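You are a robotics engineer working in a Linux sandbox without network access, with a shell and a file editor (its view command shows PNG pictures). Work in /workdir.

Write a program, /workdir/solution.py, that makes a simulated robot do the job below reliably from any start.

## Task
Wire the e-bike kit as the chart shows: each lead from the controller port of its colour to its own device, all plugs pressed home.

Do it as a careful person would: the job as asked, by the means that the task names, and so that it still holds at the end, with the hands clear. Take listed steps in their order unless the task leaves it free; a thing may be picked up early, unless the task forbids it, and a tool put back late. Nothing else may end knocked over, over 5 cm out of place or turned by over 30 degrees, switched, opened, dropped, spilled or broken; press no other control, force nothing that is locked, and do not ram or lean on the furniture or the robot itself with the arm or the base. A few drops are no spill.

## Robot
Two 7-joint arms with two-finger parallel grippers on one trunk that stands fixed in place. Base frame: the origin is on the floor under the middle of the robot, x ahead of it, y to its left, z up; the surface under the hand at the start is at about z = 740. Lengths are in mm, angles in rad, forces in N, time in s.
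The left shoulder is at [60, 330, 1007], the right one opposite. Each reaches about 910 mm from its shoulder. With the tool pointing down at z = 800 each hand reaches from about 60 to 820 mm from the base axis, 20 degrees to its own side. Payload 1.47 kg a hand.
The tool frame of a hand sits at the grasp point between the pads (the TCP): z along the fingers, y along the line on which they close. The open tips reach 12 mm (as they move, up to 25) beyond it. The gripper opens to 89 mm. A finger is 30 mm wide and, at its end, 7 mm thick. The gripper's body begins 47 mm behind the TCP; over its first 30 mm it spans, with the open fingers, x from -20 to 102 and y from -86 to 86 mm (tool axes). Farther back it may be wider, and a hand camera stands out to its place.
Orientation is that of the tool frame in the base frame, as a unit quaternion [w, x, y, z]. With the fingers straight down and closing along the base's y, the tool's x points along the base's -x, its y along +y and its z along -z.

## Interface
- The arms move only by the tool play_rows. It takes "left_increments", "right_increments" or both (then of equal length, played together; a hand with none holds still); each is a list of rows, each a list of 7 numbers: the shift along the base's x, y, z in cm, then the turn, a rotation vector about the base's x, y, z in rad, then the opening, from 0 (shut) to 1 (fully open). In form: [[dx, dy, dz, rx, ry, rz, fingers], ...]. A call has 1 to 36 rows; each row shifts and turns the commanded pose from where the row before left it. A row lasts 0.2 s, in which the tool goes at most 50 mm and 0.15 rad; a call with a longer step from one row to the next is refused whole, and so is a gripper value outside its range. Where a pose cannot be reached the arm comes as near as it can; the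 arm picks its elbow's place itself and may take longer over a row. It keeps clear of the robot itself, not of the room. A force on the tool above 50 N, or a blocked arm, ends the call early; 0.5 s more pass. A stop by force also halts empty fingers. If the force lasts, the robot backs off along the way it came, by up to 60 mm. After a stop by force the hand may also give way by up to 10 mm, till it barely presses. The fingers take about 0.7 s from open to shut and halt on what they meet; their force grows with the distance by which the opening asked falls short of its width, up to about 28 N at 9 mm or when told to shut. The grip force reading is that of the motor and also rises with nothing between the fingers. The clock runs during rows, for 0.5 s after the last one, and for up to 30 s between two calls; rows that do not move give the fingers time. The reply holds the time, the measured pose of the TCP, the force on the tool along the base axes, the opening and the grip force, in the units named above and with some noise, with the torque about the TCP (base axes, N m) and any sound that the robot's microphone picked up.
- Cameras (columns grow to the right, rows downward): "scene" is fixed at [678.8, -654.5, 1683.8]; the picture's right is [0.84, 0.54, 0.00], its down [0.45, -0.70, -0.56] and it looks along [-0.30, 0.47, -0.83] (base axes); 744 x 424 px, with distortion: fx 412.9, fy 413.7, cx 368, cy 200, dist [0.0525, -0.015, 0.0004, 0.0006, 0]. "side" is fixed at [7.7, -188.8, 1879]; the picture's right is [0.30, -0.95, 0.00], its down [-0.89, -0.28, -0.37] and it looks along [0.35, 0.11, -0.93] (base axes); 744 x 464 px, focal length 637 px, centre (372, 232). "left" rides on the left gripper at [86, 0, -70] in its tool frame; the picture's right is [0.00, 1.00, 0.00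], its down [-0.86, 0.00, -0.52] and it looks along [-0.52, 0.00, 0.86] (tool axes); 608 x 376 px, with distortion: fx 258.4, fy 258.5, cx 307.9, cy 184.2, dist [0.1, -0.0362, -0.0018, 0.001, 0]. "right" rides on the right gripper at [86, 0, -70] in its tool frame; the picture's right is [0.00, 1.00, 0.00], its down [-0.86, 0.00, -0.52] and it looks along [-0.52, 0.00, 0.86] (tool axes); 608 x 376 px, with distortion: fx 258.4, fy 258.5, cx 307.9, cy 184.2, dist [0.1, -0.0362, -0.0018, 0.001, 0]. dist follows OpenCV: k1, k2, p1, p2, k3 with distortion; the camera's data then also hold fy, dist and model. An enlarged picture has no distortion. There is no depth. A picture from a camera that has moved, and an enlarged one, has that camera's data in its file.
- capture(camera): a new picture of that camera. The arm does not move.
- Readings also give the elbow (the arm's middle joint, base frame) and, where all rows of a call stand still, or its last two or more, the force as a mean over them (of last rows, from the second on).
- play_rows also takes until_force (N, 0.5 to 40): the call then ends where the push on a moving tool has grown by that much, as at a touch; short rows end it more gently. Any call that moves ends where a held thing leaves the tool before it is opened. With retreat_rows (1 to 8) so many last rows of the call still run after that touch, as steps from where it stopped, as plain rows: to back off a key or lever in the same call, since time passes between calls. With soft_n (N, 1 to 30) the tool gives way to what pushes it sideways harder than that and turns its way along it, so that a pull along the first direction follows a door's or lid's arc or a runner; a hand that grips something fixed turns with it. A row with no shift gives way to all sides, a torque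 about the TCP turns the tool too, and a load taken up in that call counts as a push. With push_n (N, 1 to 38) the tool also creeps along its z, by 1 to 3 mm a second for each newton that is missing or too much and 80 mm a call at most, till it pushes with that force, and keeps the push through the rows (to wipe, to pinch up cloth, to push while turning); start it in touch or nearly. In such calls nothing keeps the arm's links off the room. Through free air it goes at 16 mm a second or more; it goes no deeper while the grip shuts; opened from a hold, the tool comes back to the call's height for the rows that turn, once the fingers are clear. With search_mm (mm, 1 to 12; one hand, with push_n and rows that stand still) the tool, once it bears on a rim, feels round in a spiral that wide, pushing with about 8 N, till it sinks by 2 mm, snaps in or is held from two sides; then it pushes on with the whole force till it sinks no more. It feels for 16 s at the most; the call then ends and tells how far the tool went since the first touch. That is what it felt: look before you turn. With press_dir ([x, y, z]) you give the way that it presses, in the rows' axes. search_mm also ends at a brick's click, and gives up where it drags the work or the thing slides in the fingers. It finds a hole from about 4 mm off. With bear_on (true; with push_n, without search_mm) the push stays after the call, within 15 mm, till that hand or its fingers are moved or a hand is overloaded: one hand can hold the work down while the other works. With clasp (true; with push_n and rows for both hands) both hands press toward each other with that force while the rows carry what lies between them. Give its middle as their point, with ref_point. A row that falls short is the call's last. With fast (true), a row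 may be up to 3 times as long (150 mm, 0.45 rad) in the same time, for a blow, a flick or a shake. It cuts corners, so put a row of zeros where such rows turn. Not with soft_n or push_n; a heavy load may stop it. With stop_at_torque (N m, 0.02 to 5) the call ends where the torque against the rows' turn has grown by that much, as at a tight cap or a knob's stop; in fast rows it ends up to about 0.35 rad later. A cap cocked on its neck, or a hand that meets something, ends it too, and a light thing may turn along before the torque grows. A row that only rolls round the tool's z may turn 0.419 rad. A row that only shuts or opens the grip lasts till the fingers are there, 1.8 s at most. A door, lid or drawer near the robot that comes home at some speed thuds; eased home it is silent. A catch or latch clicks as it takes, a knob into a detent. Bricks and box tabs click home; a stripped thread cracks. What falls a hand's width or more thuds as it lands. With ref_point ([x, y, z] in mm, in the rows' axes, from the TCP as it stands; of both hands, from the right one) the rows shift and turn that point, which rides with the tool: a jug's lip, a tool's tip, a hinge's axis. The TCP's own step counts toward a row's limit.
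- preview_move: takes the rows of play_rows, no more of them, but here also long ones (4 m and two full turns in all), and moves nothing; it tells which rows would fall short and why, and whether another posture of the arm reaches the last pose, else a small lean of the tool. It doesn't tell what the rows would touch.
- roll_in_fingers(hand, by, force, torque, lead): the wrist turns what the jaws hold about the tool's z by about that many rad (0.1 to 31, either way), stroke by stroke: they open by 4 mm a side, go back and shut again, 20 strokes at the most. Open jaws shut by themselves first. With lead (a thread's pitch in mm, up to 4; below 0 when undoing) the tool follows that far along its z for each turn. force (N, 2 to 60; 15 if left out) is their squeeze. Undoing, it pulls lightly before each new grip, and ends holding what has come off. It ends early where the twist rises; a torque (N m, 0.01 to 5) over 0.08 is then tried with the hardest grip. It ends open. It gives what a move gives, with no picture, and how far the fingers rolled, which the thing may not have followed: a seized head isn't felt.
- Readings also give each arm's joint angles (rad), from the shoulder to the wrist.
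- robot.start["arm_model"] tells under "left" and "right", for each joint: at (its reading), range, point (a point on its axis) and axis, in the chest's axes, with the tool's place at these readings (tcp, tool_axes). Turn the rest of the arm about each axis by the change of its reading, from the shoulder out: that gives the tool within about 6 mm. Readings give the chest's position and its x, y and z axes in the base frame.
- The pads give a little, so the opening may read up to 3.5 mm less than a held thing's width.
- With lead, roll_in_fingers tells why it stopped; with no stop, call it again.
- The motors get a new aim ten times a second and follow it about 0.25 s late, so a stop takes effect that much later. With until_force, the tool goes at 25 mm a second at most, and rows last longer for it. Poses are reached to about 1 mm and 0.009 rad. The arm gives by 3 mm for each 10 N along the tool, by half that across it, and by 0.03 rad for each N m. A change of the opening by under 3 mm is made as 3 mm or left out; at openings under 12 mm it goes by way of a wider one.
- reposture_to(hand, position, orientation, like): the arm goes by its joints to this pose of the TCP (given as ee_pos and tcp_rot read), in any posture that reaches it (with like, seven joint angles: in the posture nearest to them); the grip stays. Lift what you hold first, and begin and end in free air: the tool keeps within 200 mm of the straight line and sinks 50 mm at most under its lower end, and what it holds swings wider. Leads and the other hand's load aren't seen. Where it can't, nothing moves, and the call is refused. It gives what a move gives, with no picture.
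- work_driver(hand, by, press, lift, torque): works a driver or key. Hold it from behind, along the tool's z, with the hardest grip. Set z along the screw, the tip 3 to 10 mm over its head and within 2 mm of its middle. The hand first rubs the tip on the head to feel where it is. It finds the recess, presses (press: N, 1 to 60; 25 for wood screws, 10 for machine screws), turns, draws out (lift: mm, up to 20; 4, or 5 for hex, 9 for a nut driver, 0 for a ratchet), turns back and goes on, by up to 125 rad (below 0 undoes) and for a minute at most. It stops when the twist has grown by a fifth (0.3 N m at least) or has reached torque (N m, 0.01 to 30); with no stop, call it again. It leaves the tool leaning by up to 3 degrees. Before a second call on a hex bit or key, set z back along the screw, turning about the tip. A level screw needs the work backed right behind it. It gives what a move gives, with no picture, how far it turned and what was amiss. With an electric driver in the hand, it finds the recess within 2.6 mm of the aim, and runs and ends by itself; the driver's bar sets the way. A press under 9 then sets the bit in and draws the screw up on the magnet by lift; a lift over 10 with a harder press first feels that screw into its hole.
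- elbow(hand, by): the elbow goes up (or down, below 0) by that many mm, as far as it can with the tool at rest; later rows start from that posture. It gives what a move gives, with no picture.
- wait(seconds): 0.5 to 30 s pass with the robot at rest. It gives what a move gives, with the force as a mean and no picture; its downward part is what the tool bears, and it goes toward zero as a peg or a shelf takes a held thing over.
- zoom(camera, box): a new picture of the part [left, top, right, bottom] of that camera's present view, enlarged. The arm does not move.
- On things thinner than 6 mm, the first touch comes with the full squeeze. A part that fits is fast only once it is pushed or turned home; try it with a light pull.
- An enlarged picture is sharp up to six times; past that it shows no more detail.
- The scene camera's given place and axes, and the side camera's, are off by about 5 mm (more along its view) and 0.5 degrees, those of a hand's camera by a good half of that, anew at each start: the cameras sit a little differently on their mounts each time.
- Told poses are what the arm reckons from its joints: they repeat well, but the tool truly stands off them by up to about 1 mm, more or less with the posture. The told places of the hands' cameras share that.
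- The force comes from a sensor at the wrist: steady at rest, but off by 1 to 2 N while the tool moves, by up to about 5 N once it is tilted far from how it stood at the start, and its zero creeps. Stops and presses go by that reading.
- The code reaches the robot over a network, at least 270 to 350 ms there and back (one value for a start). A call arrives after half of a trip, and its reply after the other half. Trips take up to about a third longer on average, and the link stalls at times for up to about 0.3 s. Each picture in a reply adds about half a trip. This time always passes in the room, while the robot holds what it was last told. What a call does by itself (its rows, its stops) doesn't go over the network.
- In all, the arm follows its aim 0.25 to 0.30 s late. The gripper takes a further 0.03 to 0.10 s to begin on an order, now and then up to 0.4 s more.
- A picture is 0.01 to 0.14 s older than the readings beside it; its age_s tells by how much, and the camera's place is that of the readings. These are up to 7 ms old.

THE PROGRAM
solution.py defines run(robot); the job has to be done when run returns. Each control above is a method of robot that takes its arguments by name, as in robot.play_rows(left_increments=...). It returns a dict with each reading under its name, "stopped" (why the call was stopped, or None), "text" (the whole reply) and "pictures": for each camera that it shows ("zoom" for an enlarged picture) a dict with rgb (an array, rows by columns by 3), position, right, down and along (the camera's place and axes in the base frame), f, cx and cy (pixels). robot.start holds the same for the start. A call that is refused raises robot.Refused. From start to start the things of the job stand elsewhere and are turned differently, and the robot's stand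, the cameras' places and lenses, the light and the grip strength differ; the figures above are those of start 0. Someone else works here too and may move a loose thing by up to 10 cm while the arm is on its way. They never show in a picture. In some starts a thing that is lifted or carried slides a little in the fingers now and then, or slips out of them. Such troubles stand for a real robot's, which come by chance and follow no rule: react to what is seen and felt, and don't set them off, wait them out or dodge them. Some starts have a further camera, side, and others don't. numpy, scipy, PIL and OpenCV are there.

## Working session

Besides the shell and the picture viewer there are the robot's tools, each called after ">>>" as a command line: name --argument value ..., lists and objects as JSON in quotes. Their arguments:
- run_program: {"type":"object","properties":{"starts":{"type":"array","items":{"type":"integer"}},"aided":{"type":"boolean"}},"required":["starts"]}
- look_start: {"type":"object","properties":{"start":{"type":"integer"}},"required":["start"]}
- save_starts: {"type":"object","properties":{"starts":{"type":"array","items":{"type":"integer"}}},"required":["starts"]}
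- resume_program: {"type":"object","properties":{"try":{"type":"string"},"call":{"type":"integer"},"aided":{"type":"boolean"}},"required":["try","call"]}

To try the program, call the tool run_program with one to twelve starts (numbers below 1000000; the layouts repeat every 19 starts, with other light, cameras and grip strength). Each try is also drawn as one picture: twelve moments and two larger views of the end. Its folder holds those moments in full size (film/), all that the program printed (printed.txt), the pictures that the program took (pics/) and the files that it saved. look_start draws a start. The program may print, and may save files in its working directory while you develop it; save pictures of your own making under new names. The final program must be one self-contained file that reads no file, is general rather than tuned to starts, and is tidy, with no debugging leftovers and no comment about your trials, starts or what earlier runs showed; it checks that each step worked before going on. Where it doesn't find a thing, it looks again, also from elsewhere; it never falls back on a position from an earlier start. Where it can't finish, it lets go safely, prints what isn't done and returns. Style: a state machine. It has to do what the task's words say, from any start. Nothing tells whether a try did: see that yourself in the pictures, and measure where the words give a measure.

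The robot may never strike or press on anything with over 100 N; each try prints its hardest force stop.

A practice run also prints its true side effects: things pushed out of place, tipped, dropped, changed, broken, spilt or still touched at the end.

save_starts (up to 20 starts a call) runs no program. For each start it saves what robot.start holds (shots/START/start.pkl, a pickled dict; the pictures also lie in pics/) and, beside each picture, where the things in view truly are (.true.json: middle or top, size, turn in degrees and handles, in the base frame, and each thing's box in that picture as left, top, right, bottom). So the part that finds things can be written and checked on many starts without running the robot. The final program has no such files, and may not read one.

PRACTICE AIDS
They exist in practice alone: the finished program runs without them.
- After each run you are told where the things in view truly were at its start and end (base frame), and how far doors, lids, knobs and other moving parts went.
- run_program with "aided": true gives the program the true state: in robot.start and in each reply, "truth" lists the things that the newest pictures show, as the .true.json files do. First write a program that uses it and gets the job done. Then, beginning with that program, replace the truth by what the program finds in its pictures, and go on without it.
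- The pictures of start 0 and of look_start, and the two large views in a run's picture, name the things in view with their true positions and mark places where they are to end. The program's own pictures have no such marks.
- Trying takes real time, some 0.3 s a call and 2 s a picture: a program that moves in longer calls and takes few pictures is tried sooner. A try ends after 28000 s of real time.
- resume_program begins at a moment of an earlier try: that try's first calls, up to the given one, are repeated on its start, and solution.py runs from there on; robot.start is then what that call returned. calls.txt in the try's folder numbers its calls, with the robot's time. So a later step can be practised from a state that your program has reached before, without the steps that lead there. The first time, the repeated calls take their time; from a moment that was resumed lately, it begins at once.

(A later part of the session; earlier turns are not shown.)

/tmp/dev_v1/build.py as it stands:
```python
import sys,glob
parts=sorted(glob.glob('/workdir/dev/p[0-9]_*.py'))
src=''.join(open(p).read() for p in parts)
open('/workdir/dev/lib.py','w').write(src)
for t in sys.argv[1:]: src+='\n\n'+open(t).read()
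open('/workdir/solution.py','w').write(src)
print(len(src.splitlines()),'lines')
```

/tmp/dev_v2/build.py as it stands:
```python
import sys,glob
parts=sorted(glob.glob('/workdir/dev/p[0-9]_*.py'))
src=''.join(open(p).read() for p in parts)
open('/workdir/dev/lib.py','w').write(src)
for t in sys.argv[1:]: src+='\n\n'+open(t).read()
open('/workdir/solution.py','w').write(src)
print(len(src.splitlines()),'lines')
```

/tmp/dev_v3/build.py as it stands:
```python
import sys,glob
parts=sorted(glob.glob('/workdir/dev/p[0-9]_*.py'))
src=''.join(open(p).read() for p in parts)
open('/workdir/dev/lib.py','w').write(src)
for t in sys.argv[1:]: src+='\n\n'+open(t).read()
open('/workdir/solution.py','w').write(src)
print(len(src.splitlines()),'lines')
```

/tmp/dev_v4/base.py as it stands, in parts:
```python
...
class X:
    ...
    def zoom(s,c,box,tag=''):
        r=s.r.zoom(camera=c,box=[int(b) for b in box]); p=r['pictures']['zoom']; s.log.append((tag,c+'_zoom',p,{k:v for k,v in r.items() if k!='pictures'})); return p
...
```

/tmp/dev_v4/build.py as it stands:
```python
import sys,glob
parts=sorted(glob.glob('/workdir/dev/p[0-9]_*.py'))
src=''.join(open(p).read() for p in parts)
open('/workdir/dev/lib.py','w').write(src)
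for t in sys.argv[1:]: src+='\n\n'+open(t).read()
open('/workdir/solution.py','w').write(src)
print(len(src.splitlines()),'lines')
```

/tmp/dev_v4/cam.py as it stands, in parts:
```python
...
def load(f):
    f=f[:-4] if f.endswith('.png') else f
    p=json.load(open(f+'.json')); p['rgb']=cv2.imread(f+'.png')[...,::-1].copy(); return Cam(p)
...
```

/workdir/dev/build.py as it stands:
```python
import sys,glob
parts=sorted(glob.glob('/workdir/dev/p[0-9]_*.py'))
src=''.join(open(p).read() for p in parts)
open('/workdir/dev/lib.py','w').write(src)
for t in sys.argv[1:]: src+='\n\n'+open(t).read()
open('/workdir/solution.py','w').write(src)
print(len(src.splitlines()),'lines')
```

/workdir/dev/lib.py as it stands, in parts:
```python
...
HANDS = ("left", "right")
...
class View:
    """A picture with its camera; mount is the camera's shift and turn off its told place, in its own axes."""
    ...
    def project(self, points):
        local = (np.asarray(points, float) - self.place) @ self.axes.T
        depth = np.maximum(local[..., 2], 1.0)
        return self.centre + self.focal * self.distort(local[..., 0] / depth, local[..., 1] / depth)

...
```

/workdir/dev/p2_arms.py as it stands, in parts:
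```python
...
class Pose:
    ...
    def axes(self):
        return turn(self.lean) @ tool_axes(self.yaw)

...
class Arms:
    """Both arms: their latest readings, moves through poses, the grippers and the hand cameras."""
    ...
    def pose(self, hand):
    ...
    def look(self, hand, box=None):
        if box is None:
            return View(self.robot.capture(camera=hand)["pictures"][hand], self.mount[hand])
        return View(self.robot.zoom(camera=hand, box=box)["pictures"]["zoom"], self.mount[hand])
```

View /tmp/m.png

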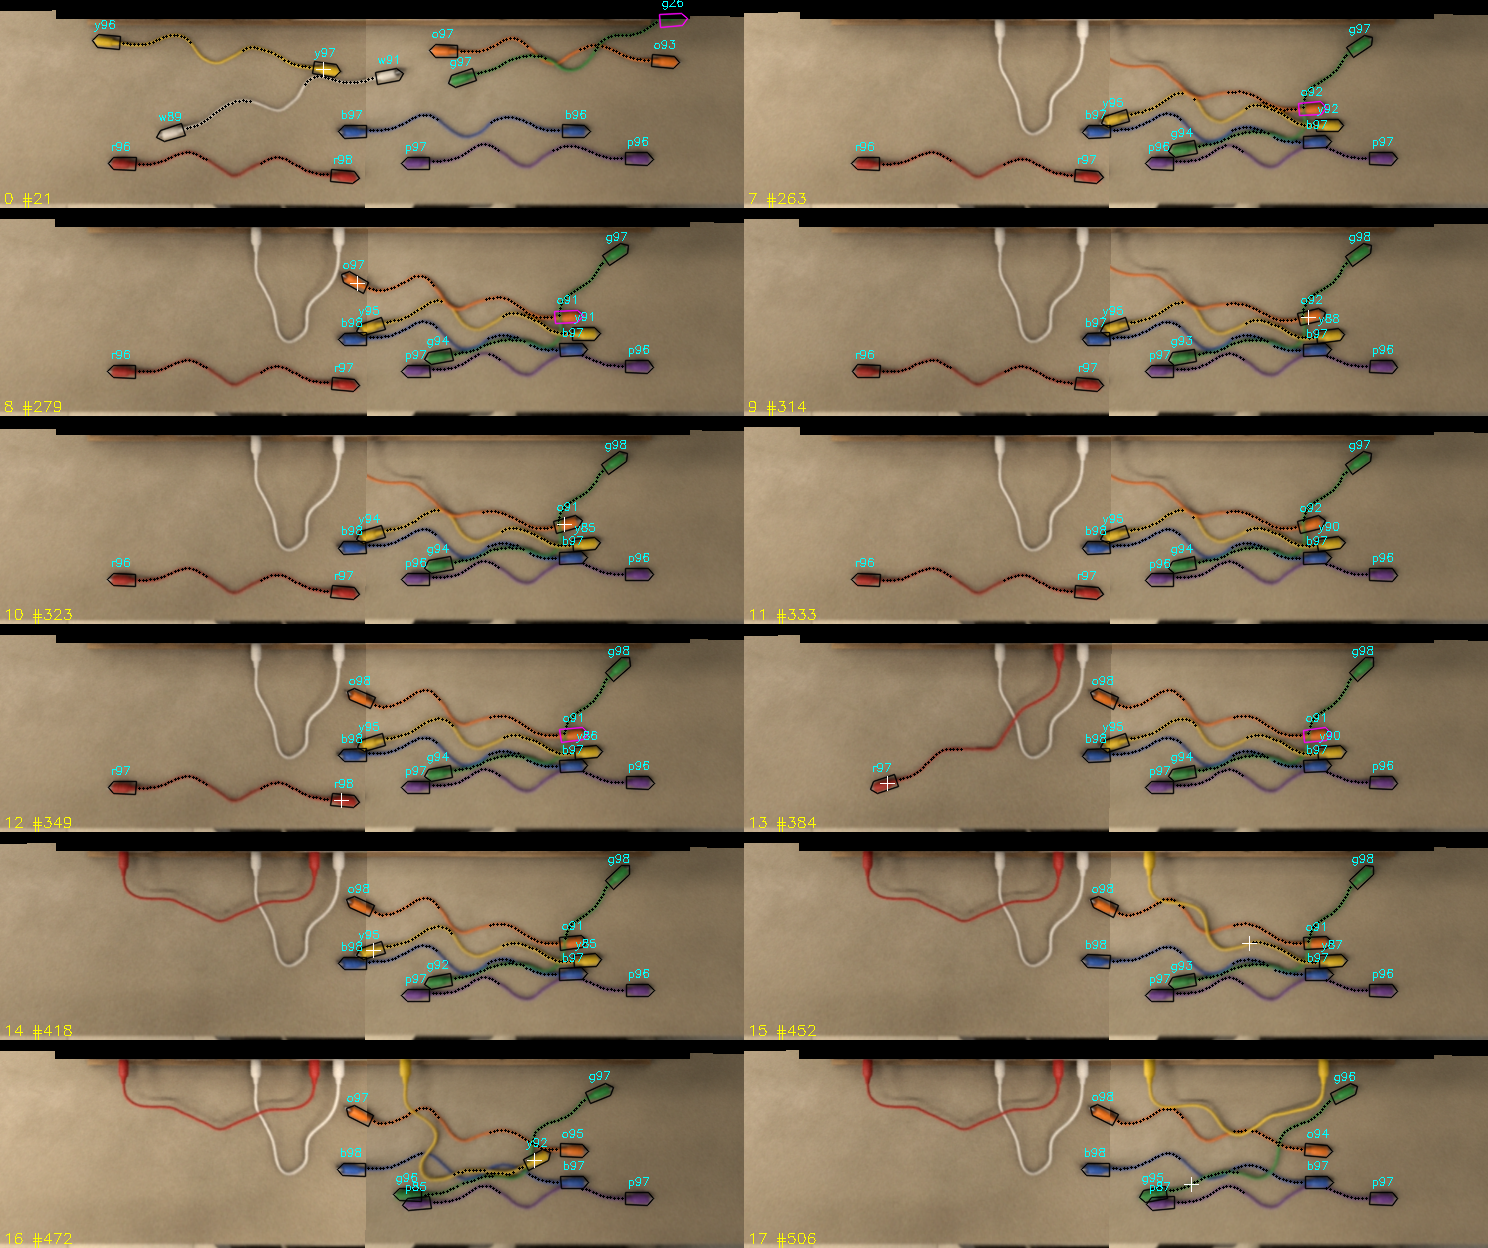

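```bash
cd /workdir; for r in runs/023_* runs/020_* runs/019_*; do awk -v r=${r:5} '/GRASP/{g=$2" "$3" "$4" "$6" "$7" "$9" "$10} /held/{h=$0} /== CARRY/{c=$3} /== PUSH/{p=$3; getline; w=$0} /push -> LAY_DOWN/{sub(/.* w/,"w",w); print r,g,h,c,p,w}' $r/trace.txt; done | sed 's/  */ /g'; sed -n 85,112p runs/023_start110/trace.txt | cut -c1-110
```

```text
023_start110 right yellow port=throttle spot=(-12,217,7.0) yaw=-113 roll=0.00 pitch=0.00 held [ 6. -0. 19.4] #71 #72 w14.0 j7 -0.26 
023_start111 right yellow port=yellow spot=(-315,221,7.0) yaw=79 roll=0.00 pitch=0.00 held [ 6.1 -0. 22.5] #388 #389 w14.0 j7 0.48 
023_start111 left green port=green spot=(-7,192,7.0) yaw=-91 roll=0.00 pitch=0.00 held [ 4.9 0. 22.4] #570 #571 w14.4 j7 0.53 
023_start113 left green port=green spot=(-44,122,7.0) yaw=-77 roll=0.00 pitch=0.00 held [ 5.8 0. 19.5] #244 #245 w13.9 j7 0.86 
023_start98 left green port=green spot=(-20,155,7.0) yaw=-91 roll=0.00 pitch=0.00 held [ 5.5 -0. 23.2] #152 #153 w14.4 j7 0.71 
023_start99 right yellow port=yellow spot=(-18,120,7.0) yaw=77 roll=0.00 pitch=0.00 held [ 5.8 -0. 22.2] #85 #86 w14.4 j7 0.12 
023_start99 right yellow port=yellow spot=(-40,93,7.0) yaw=75 roll=0.00 pitch=0.00 held [ 5.8 -0. 22.1] #207 #208 w14.4 j7 0.09 
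020_start22 left green port=green spot=(-18,181,7.0) yaw=-89 roll=0.00 pitch=0.00 held [ 5.8 0. 23.1] #160 #161 w14.3 j7 0.43 
020_start29 right yellow port=yellow spot=(-83,245,7.0) yaw=100 roll=0.00 pitch=0.00 held [ 6.2 -0. 19.5] #364 #365 w14.0 j7 0.36 
020_start34 left green port=display spot=(-61,115,7.0) yaw=105 roll=0.00 pitch=0.00 held [ 6.8 -0. 19.6] #293 #294 w14.3 j7 0.29 
019_start18 left green port=green spot=(-48,126,7.0) yaw=-80 roll=0.00 pitch=0.00 held [ 5.7 0. 22.2] #161 #162 w14.3 j7 0.43 
019_start4 right yellow port=yellow spot=(-12,106,7.0) yaw=68 roll=0.00 pitch=0.00 held [ 5.7 -0. 21.5] #81 #82 w14.4 j7 0.13 
019_start6 right yellow port=yellow spot=(-53,227,7.0) yaw=109 roll=0.00 pitch=0.00 held [ 6.5 0. 22.2] #330 #331 w14.3 j7 0.19 
019_start7 right purple port=purple spot=(-194,140,7.0) yaw=110 roll=0.00 pitch=0.00 held [ 5.9 0. 22.3] #506 #507 w14.5 j7 0.49 
   GRASP right yellow port=throttle cable=0 spot=(-11,216,7.0) yaw=-106 open=26 roll=0.00 pitch=0.00 lane=100 
== AIM #63
     #64 t170 r n16 uf=None -> (-10,215,149.7) F[-0.7, -0.2, 0.0] w25.7 j7 2.44  
     #65 zoom right 
   GRASP right yellow port=throttle cable=0 spot=(-12,217,7.0) yaw=-113 open=26 roll=0.00 pitch=0.00 lane=100 
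== TAKE #65
     #66 t173 r n2 uf=None -> (-13,218,150.9) F[-0.6, -0.1, 0.3] w25.7 j7 2.57  
     #67 t178 r n3 uf=6.0 -> (-12,218,43.6) F[-0.2, 0.1, 0.3] w25.7 j7 2.57  
     #68 t179 r n4 uf=3.0 -> (-12,217,32.0) F[0.1, 0.1, 0.6] w25.7 j7 2.53  
     #69 t182 r n11 uf=3.0 -> (-12,217,25.4) F[-0.4, 0.1, 0.3] w25.7 j7 2.53  STOP stopped in row 8 (right han
     #70 t183 r n1 uf=None -> (-12,218,26.6) F[-0.4, 0.1, 0.5] w25.7 j7 2.53  
     #71 t184 r n1 uf=None -> (-12,218,26.4) F[-0.2, 0.2, 0.2] w14.0 j7 2.55  
   held [ 6.  -0.  19.4]
== CARRY #71
     #72 t205 r n22 uf=6.0 -> (-330,37,55.9) F[-0.6, 0.0, -0.1] w14.0 j7 -0.24  
== PUSH #72
     #73 t206 r n1 uf=8.0 -> (-330,37,55.4) F[-0.5, 0.4, -0.1] w14.0 j7 -0.26  
     #74 t207 r n1 uf=None -> (-330,32,55.8) F[-0.3, 0.0, -0.2] w14.0 j7 -0.26  
     #75 t208 r n1 uf=None -> (-331,30,55.3) F[-0.4, 0.3, -0.1] w14.0 j7 -0.26  
     #76 t209 r n1 uf=None -> (-330,28,56.3) F[-1.4, 1.1, 1.7] w14.0 j7 -0.26  
     #77 t210 r n1 uf=None -> (-330,27,56.4) F[-2.8, 1.8, 1.7] w14.0 j7 -0.26  
     #78 t212 r n1 uf=None -> (-329,26,56.6) F[-4.1, 1.2, 1.6] w14.0 j7 -0.26  
     #79 t213 r n1 uf=None -> (-329,26,56.7) F[-5.2, 1.1, 1.3] w14.0 j7 -0.26  
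     #80 t214 r n1 uf=None -> (-330,25,56.4) F[-9.0, 1.7, 1.7] w14.0 j7 -0.26  
     #81 t215 r n1 uf=None -> (-329,25,56.6) F[-12.8, 1.0, 1.9] w14.0 j7 -0.25  
     #82 t216 r n1 uf=None -> (-329,26,56.5) F[-1.0, -1.0, -5.1] w14.0 j7 -0.25  
     #83 t217 r n1 uf=None -> (-330,26,56.9) F[-2.3, -0.6, -4.7] w14.0 j7 -0.25  
     #84 t218 r n1 uf=None -> (-330,26,56.8) F[-0.8, -0.4, -3.5] w14.0 j7 -0.25  
```

```bash
cd /workdir; cat > dev/t_probe2.py <<'E'
def run(robot):
    import pickle
    A=Arms(robot); h=min(HANDS,key=A.width); out={}
    out['full']=A.look(h).picture
    out['zoom']=A.look(h,[248,130,368,230]).picture
    p=A.pose(h); tip=p.place+p.axes()@[15,0,19.]
    for cam in ('scene','side'):
        try:
            v=View(robot.capture(camera=cam)['pictures'][cam]); c=v.project(tip); 
            out[cam]=robot.zoom(camera=cam,box=[int(c[0]-40),int(c[1]-28),int(c[0]+40),int(c[1]+28)])['pictures']['zoom']
        except robot.Refused as e: pass
    out['pose']=(p.place,p.axes()); out['hand']=h
    pickle.dump(out,open('inhand.pkl','wb'))
E
python3 dev/build.py dev/t_probe2.py
```

```text
1506 lines
```

>>> resume_program --try "023_start110" --call 72

```text
start 110: the program ran to its end; ended at 208 s after 6 calls; force stops 0; side effects: eb yellow lead a is still touched; picture: runs/024_start110/film.png
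truly, at the start (base frame, mm): red lead middle [400.0, 143.0, 743.0]; red plug middle [382.0, -38.0, 747.0], turned 176.0 degrees; red plug middle [402.0, 325.0, 747.0], turned -3.0 degrees; green lead middle [582.0, -400.0, 745.0]; green plug middle [540.0, -223.0, 747.0], turned 16.0 degrees; green plug middle [643.0, -572.0, 747.0], turned -164.0 degrees; white lead middle [508.0, 70.0, 743.0]; white plug middle [547.0, -107.0, 747.0], turned -166.0 degrees; white plug middle [454.0, 244.0, 747.0], turned 15.0 degrees; purple lead middle [414.0, -330.0, 743.0]; purple plug middle [404.0, -149.0, 747.0], turned 1.0 degrees; purple plug middle [410.0, -512.0, 747.0], turned -179.0 degrees; orange lead middle [584.0, -375.0, 743.0]; orange plug middle [585.0, -193.0, 747.0], turned -2.0 degrees; orange plug middle [568.0, -556.0, 747.0], turned 177.0 degrees; yellow lead middle [584.0, 170.0, 743.0]
truly, at the end (base frame, mm): red lead middle [400.0, 143.0, 743.0]; red plug middle [382.0, -38.0, 747.0], turned 176.0 degrees; red plug middle [402.0, 325.0, 747.0], turned -3.0 degrees; green lead middle [515.0, -385.0, 746.0]; green plug middle [439.0, -221.0, 747.0], turned 21.0 degrees; green plug middle [619.0, -531.0, 747.0], turned -131.0 degrees; white lead middle [502.0, 65.0, 743.0]; white plug middle [548.0, -110.0, 747.0], turned -165.0 degrees; white plug middle [455.0, 241.0, 747.0], turned 9.0 degrees; purple lead middle [413.0, -330.0, 743.0]; purple plug middle [404.0, -148.0, 747.0], turned 0.0 degrees; purple plug middle [410.0, -512.0, 747.0], turned -179.0 degrees; orange lead middle [584.0, -375.0, 743.0]; orange plug middle [585.0, -193.0, 747.0], turned -2.0 degrees; orange plug middle [568.0, -556.0, 747.0], turned 177.0 degrees; yellow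 lead middle [501.0, -282.0, 759.0]
```

>>> resume_program --try "023_start99" --call 86

```text
start 99: the program ran to its end; ended at 214 s after 6 calls; force stops 0; side effects: eb yellow lead b is still touched; picture: runs/025_start99/film.png
truly, at the start (base frame, mm): red lead middle [415.0, 243.0, 743.0]; red plug middle [371.0, 66.0, 747.0], turned 168.0 degrees; red plug middle [444.0, 422.0, 747.0], turned -11.0 degrees; green lead middle [524.0, -300.0, 743.0]; green plug middle [554.0, -121.0, 747.0], turned -11.0 degrees; green plug middle [480.0, -477.0, 747.0], turned 168.0 degrees; white lead middle [545.0, 223.0, 743.0]; white plug middle [550.0, 41.0, 748.0], turned -21.0 degrees; white plug middle [538.0, 405.0, 747.0], turned 175.0 degrees; purple lead middle [373.0, -398.0, 743.0]; purple plug middle [363.0, -217.0, 747.0], turned 4.0 degrees; purple plug middle [389.0, -580.0, 747.0], turned -176.0 degrees; orange lead middle [477.0, -379.0, 743.0]; orange plug middle [512.0, -200.0, 747.0], turned -8.0 degrees; orange plug middle [458.0, -559.0, 747.0], turned 171.0 degrees; yellow lead middle [520.0, 52.0, 744.0]
truly, at the end (base frame, mm): red lead middle [415.0, 243.0, 743.0]; red plug middle [371.0, 66.0, 747.0], turned 168.0 degrees; red plug middle [444.0, 422.0, 747.0], turned -11.0 degrees; green lead middle [524.0, -300.0, 743.0]; green plug middle [554.0, -121.0, 747.0], turned -11.0 degrees; green plug middle [480.0, -477.0, 747.0], turned 168.0 degrees; white lead middle [482.0, -73.0, 743.0]; white plug middle [480.0, -258.0, 748.0], turned -40.0 degrees; white plug middle [498.0, 112.0, 747.0], turned 164.0 degrees; purple lead middle [373.0, -398.0, 743.0]; purple plug middle [363.0, -217.0, 747.0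], turned 4.0 degrees; purple plug middle [389.0, -580.0, 747.0], turned -176.0 degrees; orange lead middle [401.0, -228.0, 744.0]; orange plug middle [366.0, -51.0, 747.0], turned 14.0 degrees; orange plug middle [442.0, -404.0, 747.0], turned -170.0 degrees; yellow lead middle [494.0, -280.0, 757.0]
```

>>> resume_program --try "023_start98" --call 153

```text
start 98: the program ran to its end; ended at 360 s after 6 calls; force stops 0; side effects: eb green lead b is still touched; picture: runs/026_start98/film.png
truly, at the start (base frame, mm): red lead middle [331.0, 186.0, 743.0]; red plug middle [333.0, 4.0, 747.0], turned -177.0 degrees; red plug middle [314.0, 367.0, 747.0], turned 3.0 degrees; green lead middle [523.0, -269.0, 743.0]; green plug middle [530.0, -87.0, 747.0], turned -4.0 degrees; green plug middle [501.0, -449.0, 747.0], turned 175.0 degrees; white lead middle [531.0, 160.0, 743.0]; white plug middle [548.0, -21.0, 747.0], turned -173.0 degrees; white plug middle [500.0, 339.0, 747.0], turned 8.0 degrees; purple lead middle [395.0, -370.0, 743.0]; purple plug middle [370.0, -190.0, 747.0], turned 6.0 degrees; purple plug middle [406.0, -551.0, 747.0], turned -175.0 degrees; orange lead middle [470.0, -217.0, 743.0]; orange plug middle [465.0, -35.0, 747.0], turned 0.0 degrees; orange plug middle [462.0, -399.0, 747.0], turned 179.0 degrees; yellow lead middle [471.0, 221.0, 743.0]
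truly, at the end (base frame, mm): red lead middle [331.0, 186.0, 743.0]; red plug middle [333.0, 4.0, 747.0], turned -177.0 degrees; red plug middle [314.0, 367.0, 747.0], turned 3.0 degrees; green lead middle [488.0, 132.0, 764.0]; green plug middle [572.0, 255.0, 776.0], turned 92.0 degrees; green plug middle [557.0, 7.0, 777.0], turned 61.0 degrees; white lead middle [473.0, 103.0, 758.0]; white plug middle [572.0, 42.0, 776.0], turned 93.0 degrees; white plug middle [572.0, 165.0, 776.0], turned -92.0 degrees; purple lead middle [395.0, -370.0, 743.0]; purple plug middle [370.0, -190.0, 747.0], turned 6.0 degrees; purple plug middle [406.0, -551.0, 747.0], turned -175.0 degrees; orange lead middle [433.0, -84.0, 743.0]; orange plug middle [480.0, 89.0, 747.0], turned -27.0 degrees; orange plug middle [438.0, -263.0, 747.0], turned 17.0 degrees; yellow lead middle [412.0, 163.0, 743.0]
```

```bash
cd /workdir; python3 dev/build.py dev/t_trace.py; python3 - <<'E'
import pickle,cv2,numpy as np,sys
sys.path.insert(0,'dev')
from lib import *
rows=[]
for r in ('024_start110','025_start99','026_start98'):
    D=pickle.load(open(f'runs/{r}/inhand.pkl','rb'))
    ims=[cv2.resize(np.asarray(D[k]['rgb'])[...,::-1],(480,380)) if k in D else np.zeros((380,480,3),np.uint8) for k in ('zoom','scene','side')]
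    print(r,np.asarray(D['zoom']['rgb']).shape,D['zoom']['f'])
    rows.append(np.hstack(ims))
cv2.imwrite('/tmp/m.png',np.vstack(rows))
E
```

```text
1555 lines
024_start110 (378, 608, 3) 979.8
025_start99 (378, 608, 3) 979.8
026_start98 (378, 608, 3) 979.8
```

View /tmp/m.png

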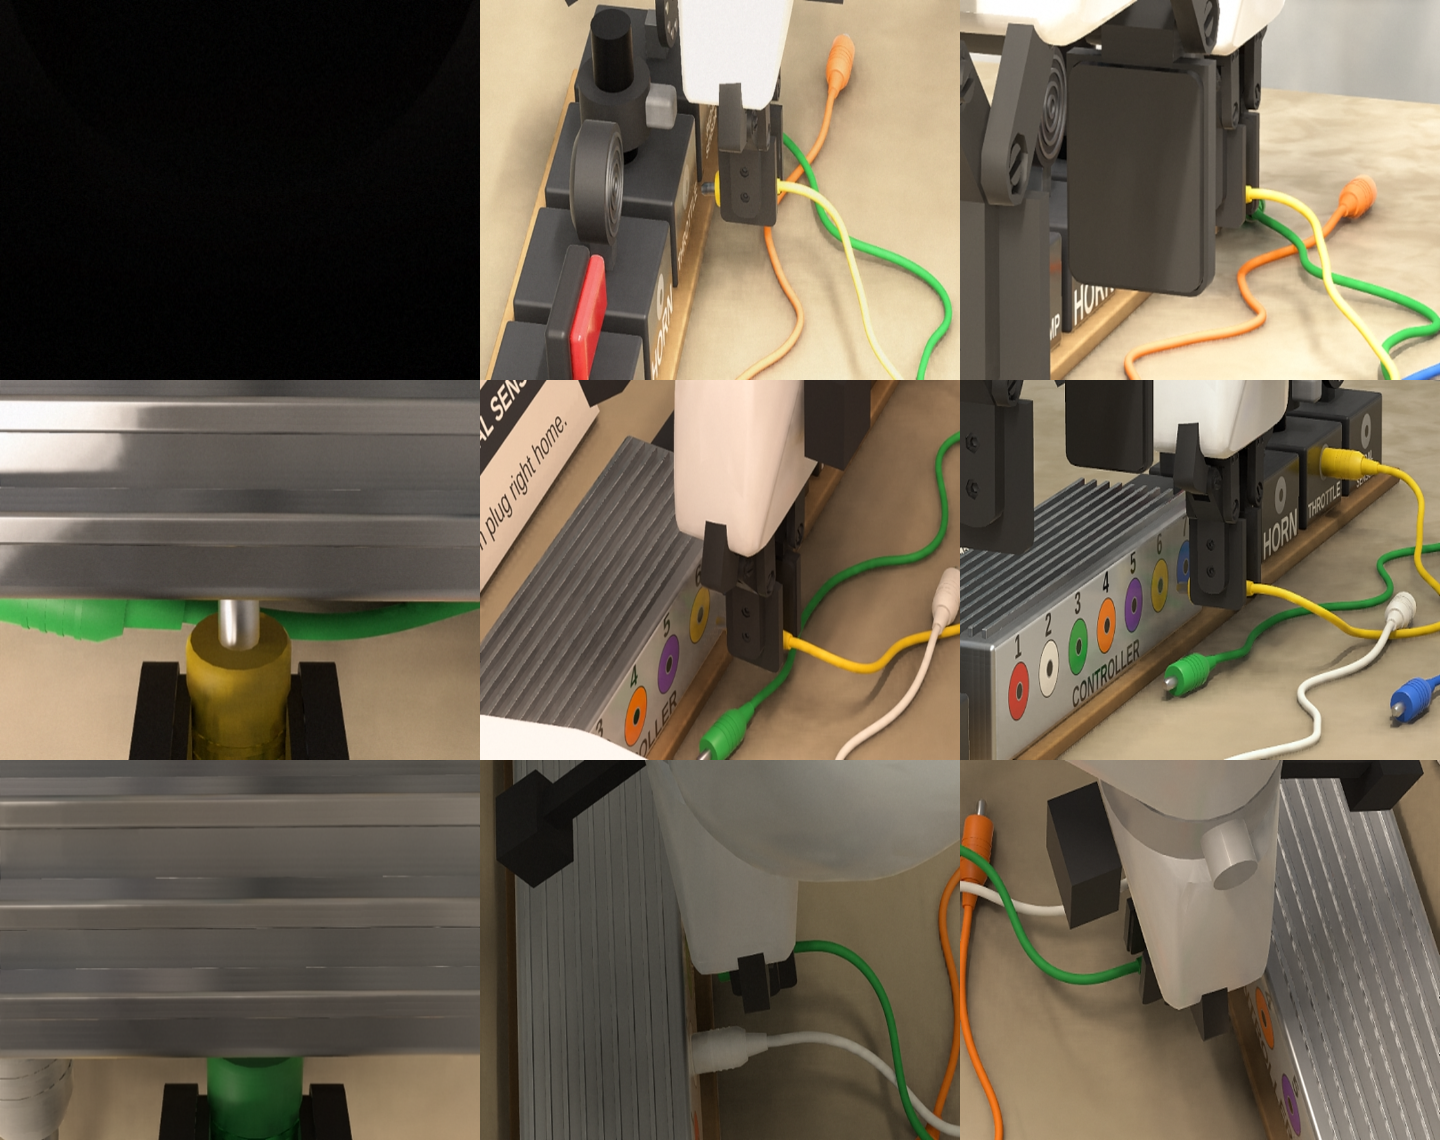

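```bash
cd /workdir; ls; wc -l dev/p[0-9]_*.py solution.py
```

```text
dev
pics
runs
shots
solution.py
start0
   187 dev/p1_geom.py
   160 dev/p2_arms.py
   108 dev/p3_board.py
   225 dev/p4_leads.py
   461 dev/p5_plan.py
   350 dev/p6_job.py
  1555 solution.py
  3046 total
```

```bash
cd /workdir; cat dev/p1_geom.py dev/p2_arms.py
```

```text
"""Wires the e-bike kit: every lead from the controller port of its colour to its own device.

Lengths are in mm, angles in rad, forces in N.  A hand always points down; its yaw is the heading of the
side that carries its camera.  A plug is held with its pin towards that side.
"""
from contextlib import suppress
from dataclasses import dataclass, field, replace
from enum import Enum, auto
from functools import lru_cache
from itertools import permutations, product

import cv2
import numpy as np
from scipy import ndimage, optimize
from scipy.spatial.transform import Rotation

# ---------------------------------------------------------------- the kit
CHART = {"red": "battery", "white": "headlamp", "green": "display", "orange": "horn",
         "purple": "tail lamp", "yellow": "throttle", "blue": "pedal sensor"}
COLOURS = list(CHART)
LEAD_OF = {port: colour for colour, device in CHART.items() for port in (colour, device)}
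# Each port's place along the board, to the left of the controller's middle.
PORTS = {colour: 36.0 * (3 - i) for i, colour in enumerate(COLOURS)}
PORTS.update({"headlamp": 195.0, "display": 285.0, "battery": 392.0,
              "tail lamp": -180.0, "horn": -255.0, "throttle": -330.0, "pedal sensor": -405.0})
LEAD_RGB = np.array([[200, 35, 35], [235, 232, 225], [40, 160, 65], [235, 115, 25],
                     [120, 50, 165], [230, 190, 30], [35, 95, 205]], np.float32)
TABLE_RGB = np.array([165, 145, 110], np.float32)
TABLE_Z = 740.0
TABLE_DEPTH = 302.0
PLATE_OUT = 10.0
PLATE_END = 460.0
KIT_END = 440.0
PORT_HEIGHT = 36.0
# What stands on the board, as blocks: right end, left end, how far out from the ports' faces, height.
BLOCKS = [(-PLATE_END, PLATE_END, PLATE_OUT, 8.0), (-440.0, 435.0, 0.0, 52.0), (-140.0, 140.0, 0.0, 65.0),
          (-440.0, -145.0, -5.0, 118.0), (155.0, 330.0, -10.0, 118.0), (350.0, 435.0, -2.0, 115.0)]
# A plug from its middle: the face lies ahead and the pin beyond; behind, it tapers to the cable.
PLUG_RADIUS = 7.0
PLUG_FACE = 14.0
PLUG_TAIL = 22.0
PIN_LENGTH = 9.0
PIN_RADIUS = 2.5
CABLE_RADIUS = 2.0
CABLE_LENGTH = 350.0
PLUG_PROFILE = ([-PLUG_TAIL - 0.5, -PLUG_TAIL, -12.0, -7.7], [CABLE_RADIUS, 3.0, 4.25, PLUG_RADIUS])

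# ---------------------------------------------------------------- the hands
HANDS = ("left", "right")
SIDE = {"left": 1.0, "right": -1.0}
WIDE_OPEN = 88.8
TIP_BEYOND_TCP = 25.6
WRIST_BEHIND_TCP = 247.0
WRIST_OFFSET = 76.0
MOST_ROWS = 36
SAFE_Z = TABLE_Z + 150.0
CAMERA_PLACE = np.array([86.2, 0.0, -70.1])
CAMERA_AXES = np.array([[0.0, 1.0, 0.0], [-0.8561, 0.0, -0.5168], [-0.5168, 0.0, 0.8561]])
# Outline of one wide open finger in the tool frame: ends of an edge, and a step from it into the open.
FINGER_EDGES = np.array([[[11.1, 44.4, 11.0], [-10.9, 44.4, 11.0], [0.0, 0.0, 1.0]],
                         [[-14.1, 44.4, 6.7], [-14.1, 44.4, -22.3], [-1.0, 0.0, 0.0]],
                         [[16.1, 51.5, 7.7], [16.1, 51.5, -0.3], [0.0, 1.0, 0.0]],
                         [[15.2, 47.6, 11.1], [15.2, 50.2, 11.1], [1.0, 0.0, 1.0]]])
UP = np.array([0.0, 0.0, 1.0])


def first(items):
    return items[0]


def heading(angle):
    return np.array([np.cos(angle), np.sin(angle), 0.0])


def wrap(angle):
    return (angle + np.pi) % (2 * np.pi) - np.pi


def turn(vector):
    return Rotation.from_rotvec(vector).as_matrix()


def tool_axes(yaw):
    """Orientation of a hand that points down."""
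    return turn(yaw * UP) @ np.diag([1.0, -1.0, -1.0])


def sample(image, pixels):
    """Bilinear values of an image at (column, row) places; zero outside."""
    flat = np.asarray(pixels, np.float32).reshape(-1, 2)
    count = len(flat)
    columns = min(count, 1024)
    flat = np.pad(flat, ((0, -count % columns), (0, 0))).reshape(-1, columns, 2)
    values = cv2.remap(image, flat, None, cv2.INTER_LINEAR, borderMode=cv2.BORDER_CONSTANT)
    return values.reshape((-1,) + image.shape[2:])[:count].reshape(np.shape(pixels)[:-1] + image.shape[2:])


class View:
    """A picture with its camera; mount is the camera's shift and turn off its told place, in its own axes."""

    def __init__(self, picture, mount=(0.0,) * 6):
        self.picture = picture
        self.rgb = np.asarray(picture["rgb"], np.float32)
        left, _, right = np.linalg.svd(np.array([picture["right"], picture["down"], picture["along"]], float))
        told_axes, told_place = left @ right, np.array(picture["position"], float)
        self.axes = turn(mount[3:]) @ told_axes
        self.place = told_place + np.asarray(mount[:3]) @ told_axes
        self.tool_axes = told_axes.T @ CAMERA_AXES
        self.tool_place = told_place - self.tool_axes @ CAMERA_PLACE
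        self.focal = np.array([picture["f"], picture.get("fy", picture["f"])], float)
        self.centre = np.array([picture["cx"], picture["cy"]], float)
        self.dist = np.array(picture.get("dist", [0.0] * 5), float)

    def from_tool(self, points):
        return self.tool_place + np.asarray(points) @ self.tool_axes.T

    def to_tool(self, points):
        return (np.asarray(points) - self.tool_place) @ self.tool_axes

    def distort(self, x, y):
        k1, k2, p1, p2, k3 = self.dist
        r2 = np.minimum(x * x + y * y, 2.6)
        gain = 1 + r2 * (k1 + r2 * (k2 + r2 * k3))
        return np.stack([x * gain + 2 * p1 * x * y + p2 * (r2 + 2 * x * x),
                         y * gain + 2 * p2 * x * y + p1 * (r2 + 2 * y * y)], -1)

    def project(self, points):
        local = (np.asarray(points, float) - self.place) @ self.axes.T
        depth = np.maximum(local[..., 2], 1.0)
        return self.centre + self.focal * self.distort(local[..., 0] / depth, local[..., 1] / depth)

    def shows(self, points, margin=2.0):
        pixels = self.project(points)
        return np.all((pixels >= margin) & (pixels <= np.array(self.rgb.shape[1::-1]) - 1 - margin), axis=-1)

    def behind_fingers(self, points, opening):
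        """Whether the hand's own fingers may hide these points."""
        eye = self.to_tool(self.place)
        rays = self.to_tool(points) - eye
        tips = TIP_BEYOND_TCP if opening < 50.0 else 12.0
        at_near_edge = eye + rays * ((17.0 - eye[0]) / np.minimum(rays[..., :1], -1e-3))
        at_far_edge = eye + rays * ((-17.0 - eye[0]) / np.minimum(rays[..., :1], -1e-3))
        return (at_near_edge[..., 2] < tips + 3.0) & (np.abs(at_far_edge[..., 1]) > opening / 2 - 3.0)


def calibrate(pictures):
    """The mount error of a hand camera, from where it sees the wide open fingers; None if it does not see them."""
    steps = np.linspace(0.0, 1.0, 8)[:, None]
    edge = np.concatenate([a + steps * (b - a) for a, b, _ in FINGER_EDGES])
    away = np.repeat(FINGER_EDGES[:, 2], len(steps), axis=0)
    along = np.repeat(FINGER_EDGES[:, 1] - FINGER_EDGES[:, 0], len(steps), axis=0)
    edge, away, along = (np.concatenate([v, v * [1, -1, 1]]) for v in (edge, away, along))
    told = View(pictures[0])
    pixels = told.project(told.from_tool(edge))
    normal = (told.project(told.from_tool(edge + 0.01 * along)) - pixels) @ np.array([[0, 1], [-1, 0]])
    normal *= np.sign(np.sum(normal * (told.project(told.from_tool(edge + away)) - pixels), 1))[:, None]
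    normal /= np.linalg.norm(normal, axis=1)[:, None]
    greys = [np.asarray(p["rgb"], np.float32).mean(2) for p in pictures]

    sideways, lengthways = np.arange(-6.3, 6.5, 0.7), np.arange(-12.0, 12.5, 1.0)
    shifts = np.stack(np.meshgrid(sideways, sideways, lengthways), -1).reshape(-1, 1, 3)
    tried = told.project(told.from_tool(edge) - shifts @ told.axes)
    bright = np.log(np.max(greys, 0) + 10.0)
    contrast = np.clip(sample(bright, tried + 1.5 * normal) - sample(bright, tried - 1.5 * normal), -0.3, 0.8)
    mount = np.append(shifts[np.argmax(contrast.sum(1)), 0], [0.0] * 3)

    def seen_at(trial):
        return View(pictures[0], trial).project(told.from_tool(edge))

    reach = np.arange(-3.5, 3.6, 0.25)
    for _ in range(3):
        pixels = seen_at(mount)
        profiles = np.stack([sample(g, pixels[:, None] + reach[:, None] * normal[:, None]) for g in greys])
        inside, outside = profiles[..., :4].mean(-1), profiles[..., -4:].mean(-1)
        share = (profiles - inside[..., None]) / np.maximum(outside - inside, 1.0)[..., None]
        usable = (outside > 1.6 * inside + 10) & (share.max(-1) < 1.3) & (share.min(-1) > -0.3)
        if usable.any(0).mean() < 0.6:
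            return None
        found = pixels + ((0.5 - np.clip(share, 0.2, 0.8)).sum(-1) * 0.25 / 0.6)[..., None] * normal
        weight = np.sqrt(1.0 / np.maximum(usable.sum(0), 1)) / 0.25

        def misfit(trial):
            gaps = np.sum((found - seen_at(trial)) * normal, -1) * weight
            return np.concatenate([gaps[usable], trial[:3] / 4.0, trial[3:] / 0.002])

        mount = optimize.least_squares(misfit, mount, loss="soft_l1", x_scale=[1, 1, 1, 0.01, 0.01, 0.01]).x
    return mount


# ---------------------------------------------------------------- moving
@dataclass(frozen=True)
class Pose:
    """A TCP place, the hand's yaw (not wrapped), and a rotation vector that leans the hand off the vertical."""
    place: np.ndarray
    yaw: float
    lean: np.ndarray = field(default_factory=lambda: np.zeros(3))

    def axes(self):
        return turn(self.lean) @ tool_axes(self.yaw)

    def shifted(self, by):
        return Pose(self.place + by, self.yaw, self.lean)

    def at_height(self, z):
        return self.shifted((z - self.place[2]) * UP)

    def towards(self, other, share):
        return Pose(self.place + share * (other.place - self.place), self.yaw + share * (other.yaw - self.yaw),
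                    self.lean + share * (other.lean - self.lean))


def arm_strain(out, up, twist):
    """0 for a wrist so far out and up from the shoulder and so twisted that the arm is at ease; 1 at its limit."""
    stretched, cramped = (np.hypot(out - WRIST_OFFSET, up) - 520.0) / 118.0, (280.0 - out) / 88.0
    return np.maximum(np.maximum(stretched, cramped), np.maximum(abs(twist) - 2.1, 0.0) / 0.7)


class Arms:
    """Both arms: their latest readings, moves through poses, the grippers and the hand cameras."""

    def __init__(self, robot):
        self.robot = robot
        self.reply = robot.start
        self.sounds = []
        self.opening = {hand: WIDE_OPEN for hand in HANDS}
        self.mount = {hand: np.zeros(6) for hand in HANDS}
        model, chest = robot.start["arm_model"], np.array(robot.start["chest position"], float)
        self.shoulder = {hand: chest + model[hand]["point"][0] for hand in HANDS}
        self.foot_sense = {hand: np.sign(model[hand]["axis"][0][2]) for hand in HANDS}
        self.wrist_sense = {hand: np.sign(model[hand]["axis"][6][2]) for hand in HANDS}

    def bearing(self, hand, place):
        """The yaw at which the wrist is in the middle of its range."""
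        offset = place - self.shoulder[hand]
        return np.arctan2(offset[1], offset[0])

    def fitted(self, hand, pose):
        """The same pose, with its yaw counted from the middle of the wrist's range."""
        middle = self.bearing(hand, pose.place)
        return Pose(pose.place, middle + wrap(pose.yaw - middle), pose.lean)

    def pose(self, hand):
        w, x, y, z = self.reply[f"{hand}_tcp_rot"]
        axes, place = Rotation.from_quat([x, y, z, w]).as_matrix(), np.array(self.reply[f"{hand}_ee_pos"], float)
        across = np.cross(-UP, axes[:, 2])
        lean = across / np.sinc(np.arccos(np.clip(-axes[2, 2], -1.0, 1.0)) / np.pi)
        ahead = turn(-lean) @ axes[:, 0]
        rough = self.bearing(hand, place) + self.wrist_sense[hand] * self.reply[f"{hand}_joint angles"][6]
        return Pose(place, rough + wrap(np.arctan2(ahead[1], ahead[0]) - rough), lean)

    def width(self, hand):
        return float(self.reply[f"{hand}_grip_width"])

    def force(self, hand):
        return np.array(self.reply[f"{hand}_contact_force"], float)

    def strain(self, hand, pose):
        wrist = pose.place - WRIST_BEHIND_TCP * pose.axes()[:, 2] - self.shoulder[hand]
        return arm_strain(np.hypot(wrist[0], wrist[1]), wrist[2], wrap(pose.yaw - self.bearing(hand, pose.place)))

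    def route(self, hand, poses):
        """The poses, with a detour wherever the straight way would pass too near the arm's own foot."""
        way = [self.pose(hand)]
        for goal in poses:
            start, leg = (way[-1].place - self.shoulder[hand])[:2], (goal.place - way[-1].place)[:2]
            share = -start @ leg / max(leg @ leg, 1.0)
            nearest = start + share * leg
            if 0.05 < share < 0.95 and np.linalg.norm(nearest) < 240.0:
                push = nearest * (270.0 / max(np.linalg.norm(nearest), 1.0) - 1.0)
                way.append(way[-1].towards(goal, share).shifted(np.append(push, 0.0)))
            way.append(goal)
        return way[1:]

    def rows(self, hand, poses, step=45.0, swing=0.13):
        rows, last = [], self.pose(hand)
        for goal in self.route(hand, poses):
            angle = abs(goal.yaw - last.yaw) + np.linalg.norm(goal.lean - last.lean)
            count = int(np.ceil(max(np.linalg.norm(goal.place - last.place) / step, angle / swing, 1.0)))
            way = [last.towards(goal, k / count) for k in range(count + 1)]
            for a, b in zip(way, way[1:]):
                rotation = Rotation.from_matrix(b.axes() @ a.axes().T).as_rotvec()
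                rows.append([*(b.place - a.place) / 10.0, *rotation, self.opening[hand] / WIDE_OPEN])
            last = goal
        return [[float(v) for v in row] for row in rows]

    def play(self, hand, rows, **limits):
        """Plays any number of rows; False if the robot stopped early."""
        for begin in range(0, len(rows), MOST_ROWS):
            self.reply = self.robot.play_rows(**{f"{hand}_increments": rows[begin:begin + MOST_ROWS]}, **limits)
            if self.reply.get("heard"):
                self.sounds.append(str(self.reply["heard"]))
            if self.reply["stopped"]:
                return False
        return True

    def move(self, hand, *poses, step=45.0, **limits):
        """Moves through the poses; False if the robot stopped early or the hand is not at the last one."""
        went = self.play(hand, self.rows(hand, poses, step), **limits)
        return went and self.miss(hand, poses[-1]) < 12.0

    def nudge(self, hand, by):
        """Shifts the hand's aim, whether or not something holds the hand back; False if the arm did not take it."""
        went = self.play(hand, [[float(v) for v in by / 10.0] + [0.0] * 3 + [self.opening[hand] / WIDE_OPEN]])
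        return went and "out of reach" not in self.reply["text"]

    def miss(self, hand, pose):
        """How far the hand is off a pose, a turn counted as it shows at the tip of a held plug."""
        now = self.pose(hand)
        angle = Rotation.from_matrix(now.axes() @ pose.axes().T).magnitude()
        return np.linalg.norm(now.place - pose.place) + 35.0 * angle

    def reaches(self, hand, poses):
        rows = self.rows(hand, poses, step=1000.0, swing=1.2)
        try:
            return "every row is in reach" in self.robot.preview_move(**{f"{hand}_increments": rows})["text"]
        except self.robot.Refused:
            return False

    def grip(self, hand, opening):
        self.opening[hand] = opening
        self.play(hand, [[0.0] * 6 + [opening / WIDE_OPEN]])
        return self.width(hand)

    def travel(self, hand, pose, opening):
        """Takes an empty hand to a pose at a safe height, going straight up first."""
        here, goal = self.pose(hand), self.fitted(hand, pose)
        if here.place[2] < SAFE_Z - 5.0 and not self.move(hand, here.at_height(SAFE_Z)):
            return False
        self.opening[hand] = opening
        return self.move(hand, goal, goal)

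    def unwind(self, hand):
        """Brings the elbow back on top if it has crept round, as it does over many moves; needs room about the hand."""
        joints, pose = self.reply[f"{hand}_joint angles"], self.pose(hand)
        bearing = self.bearing(hand, pose.place)
        if abs((self.reply[f"{hand}_elbow"] - self.shoulder[hand]) @ heading(bearing + np.pi / 2)) > 110.0:
            like = [self.foot_sense[hand] * bearing, 0.0, 0.0, joints[3], 0.0, joints[5],
                    self.wrist_sense[hand] * (pose.yaw - bearing)]
            with suppress(self.robot.Refused):
                self.reply = self.robot.reposture_to(hand=hand, position=self.reply[f"{hand}_ee_pos"],
                                                     orientation=self.reply[f"{hand}_tcp_rot"],
                                                     like=[float(angle) for angle in like])

    def look(self, hand, box=None):
        if box is None:
            return View(self.robot.capture(camera=hand)["pictures"][hand], self.mount[hand])
        return View(self.robot.zoom(camera=hand, box=box)["pictures"]["zoom"], self.mount[hand])
```

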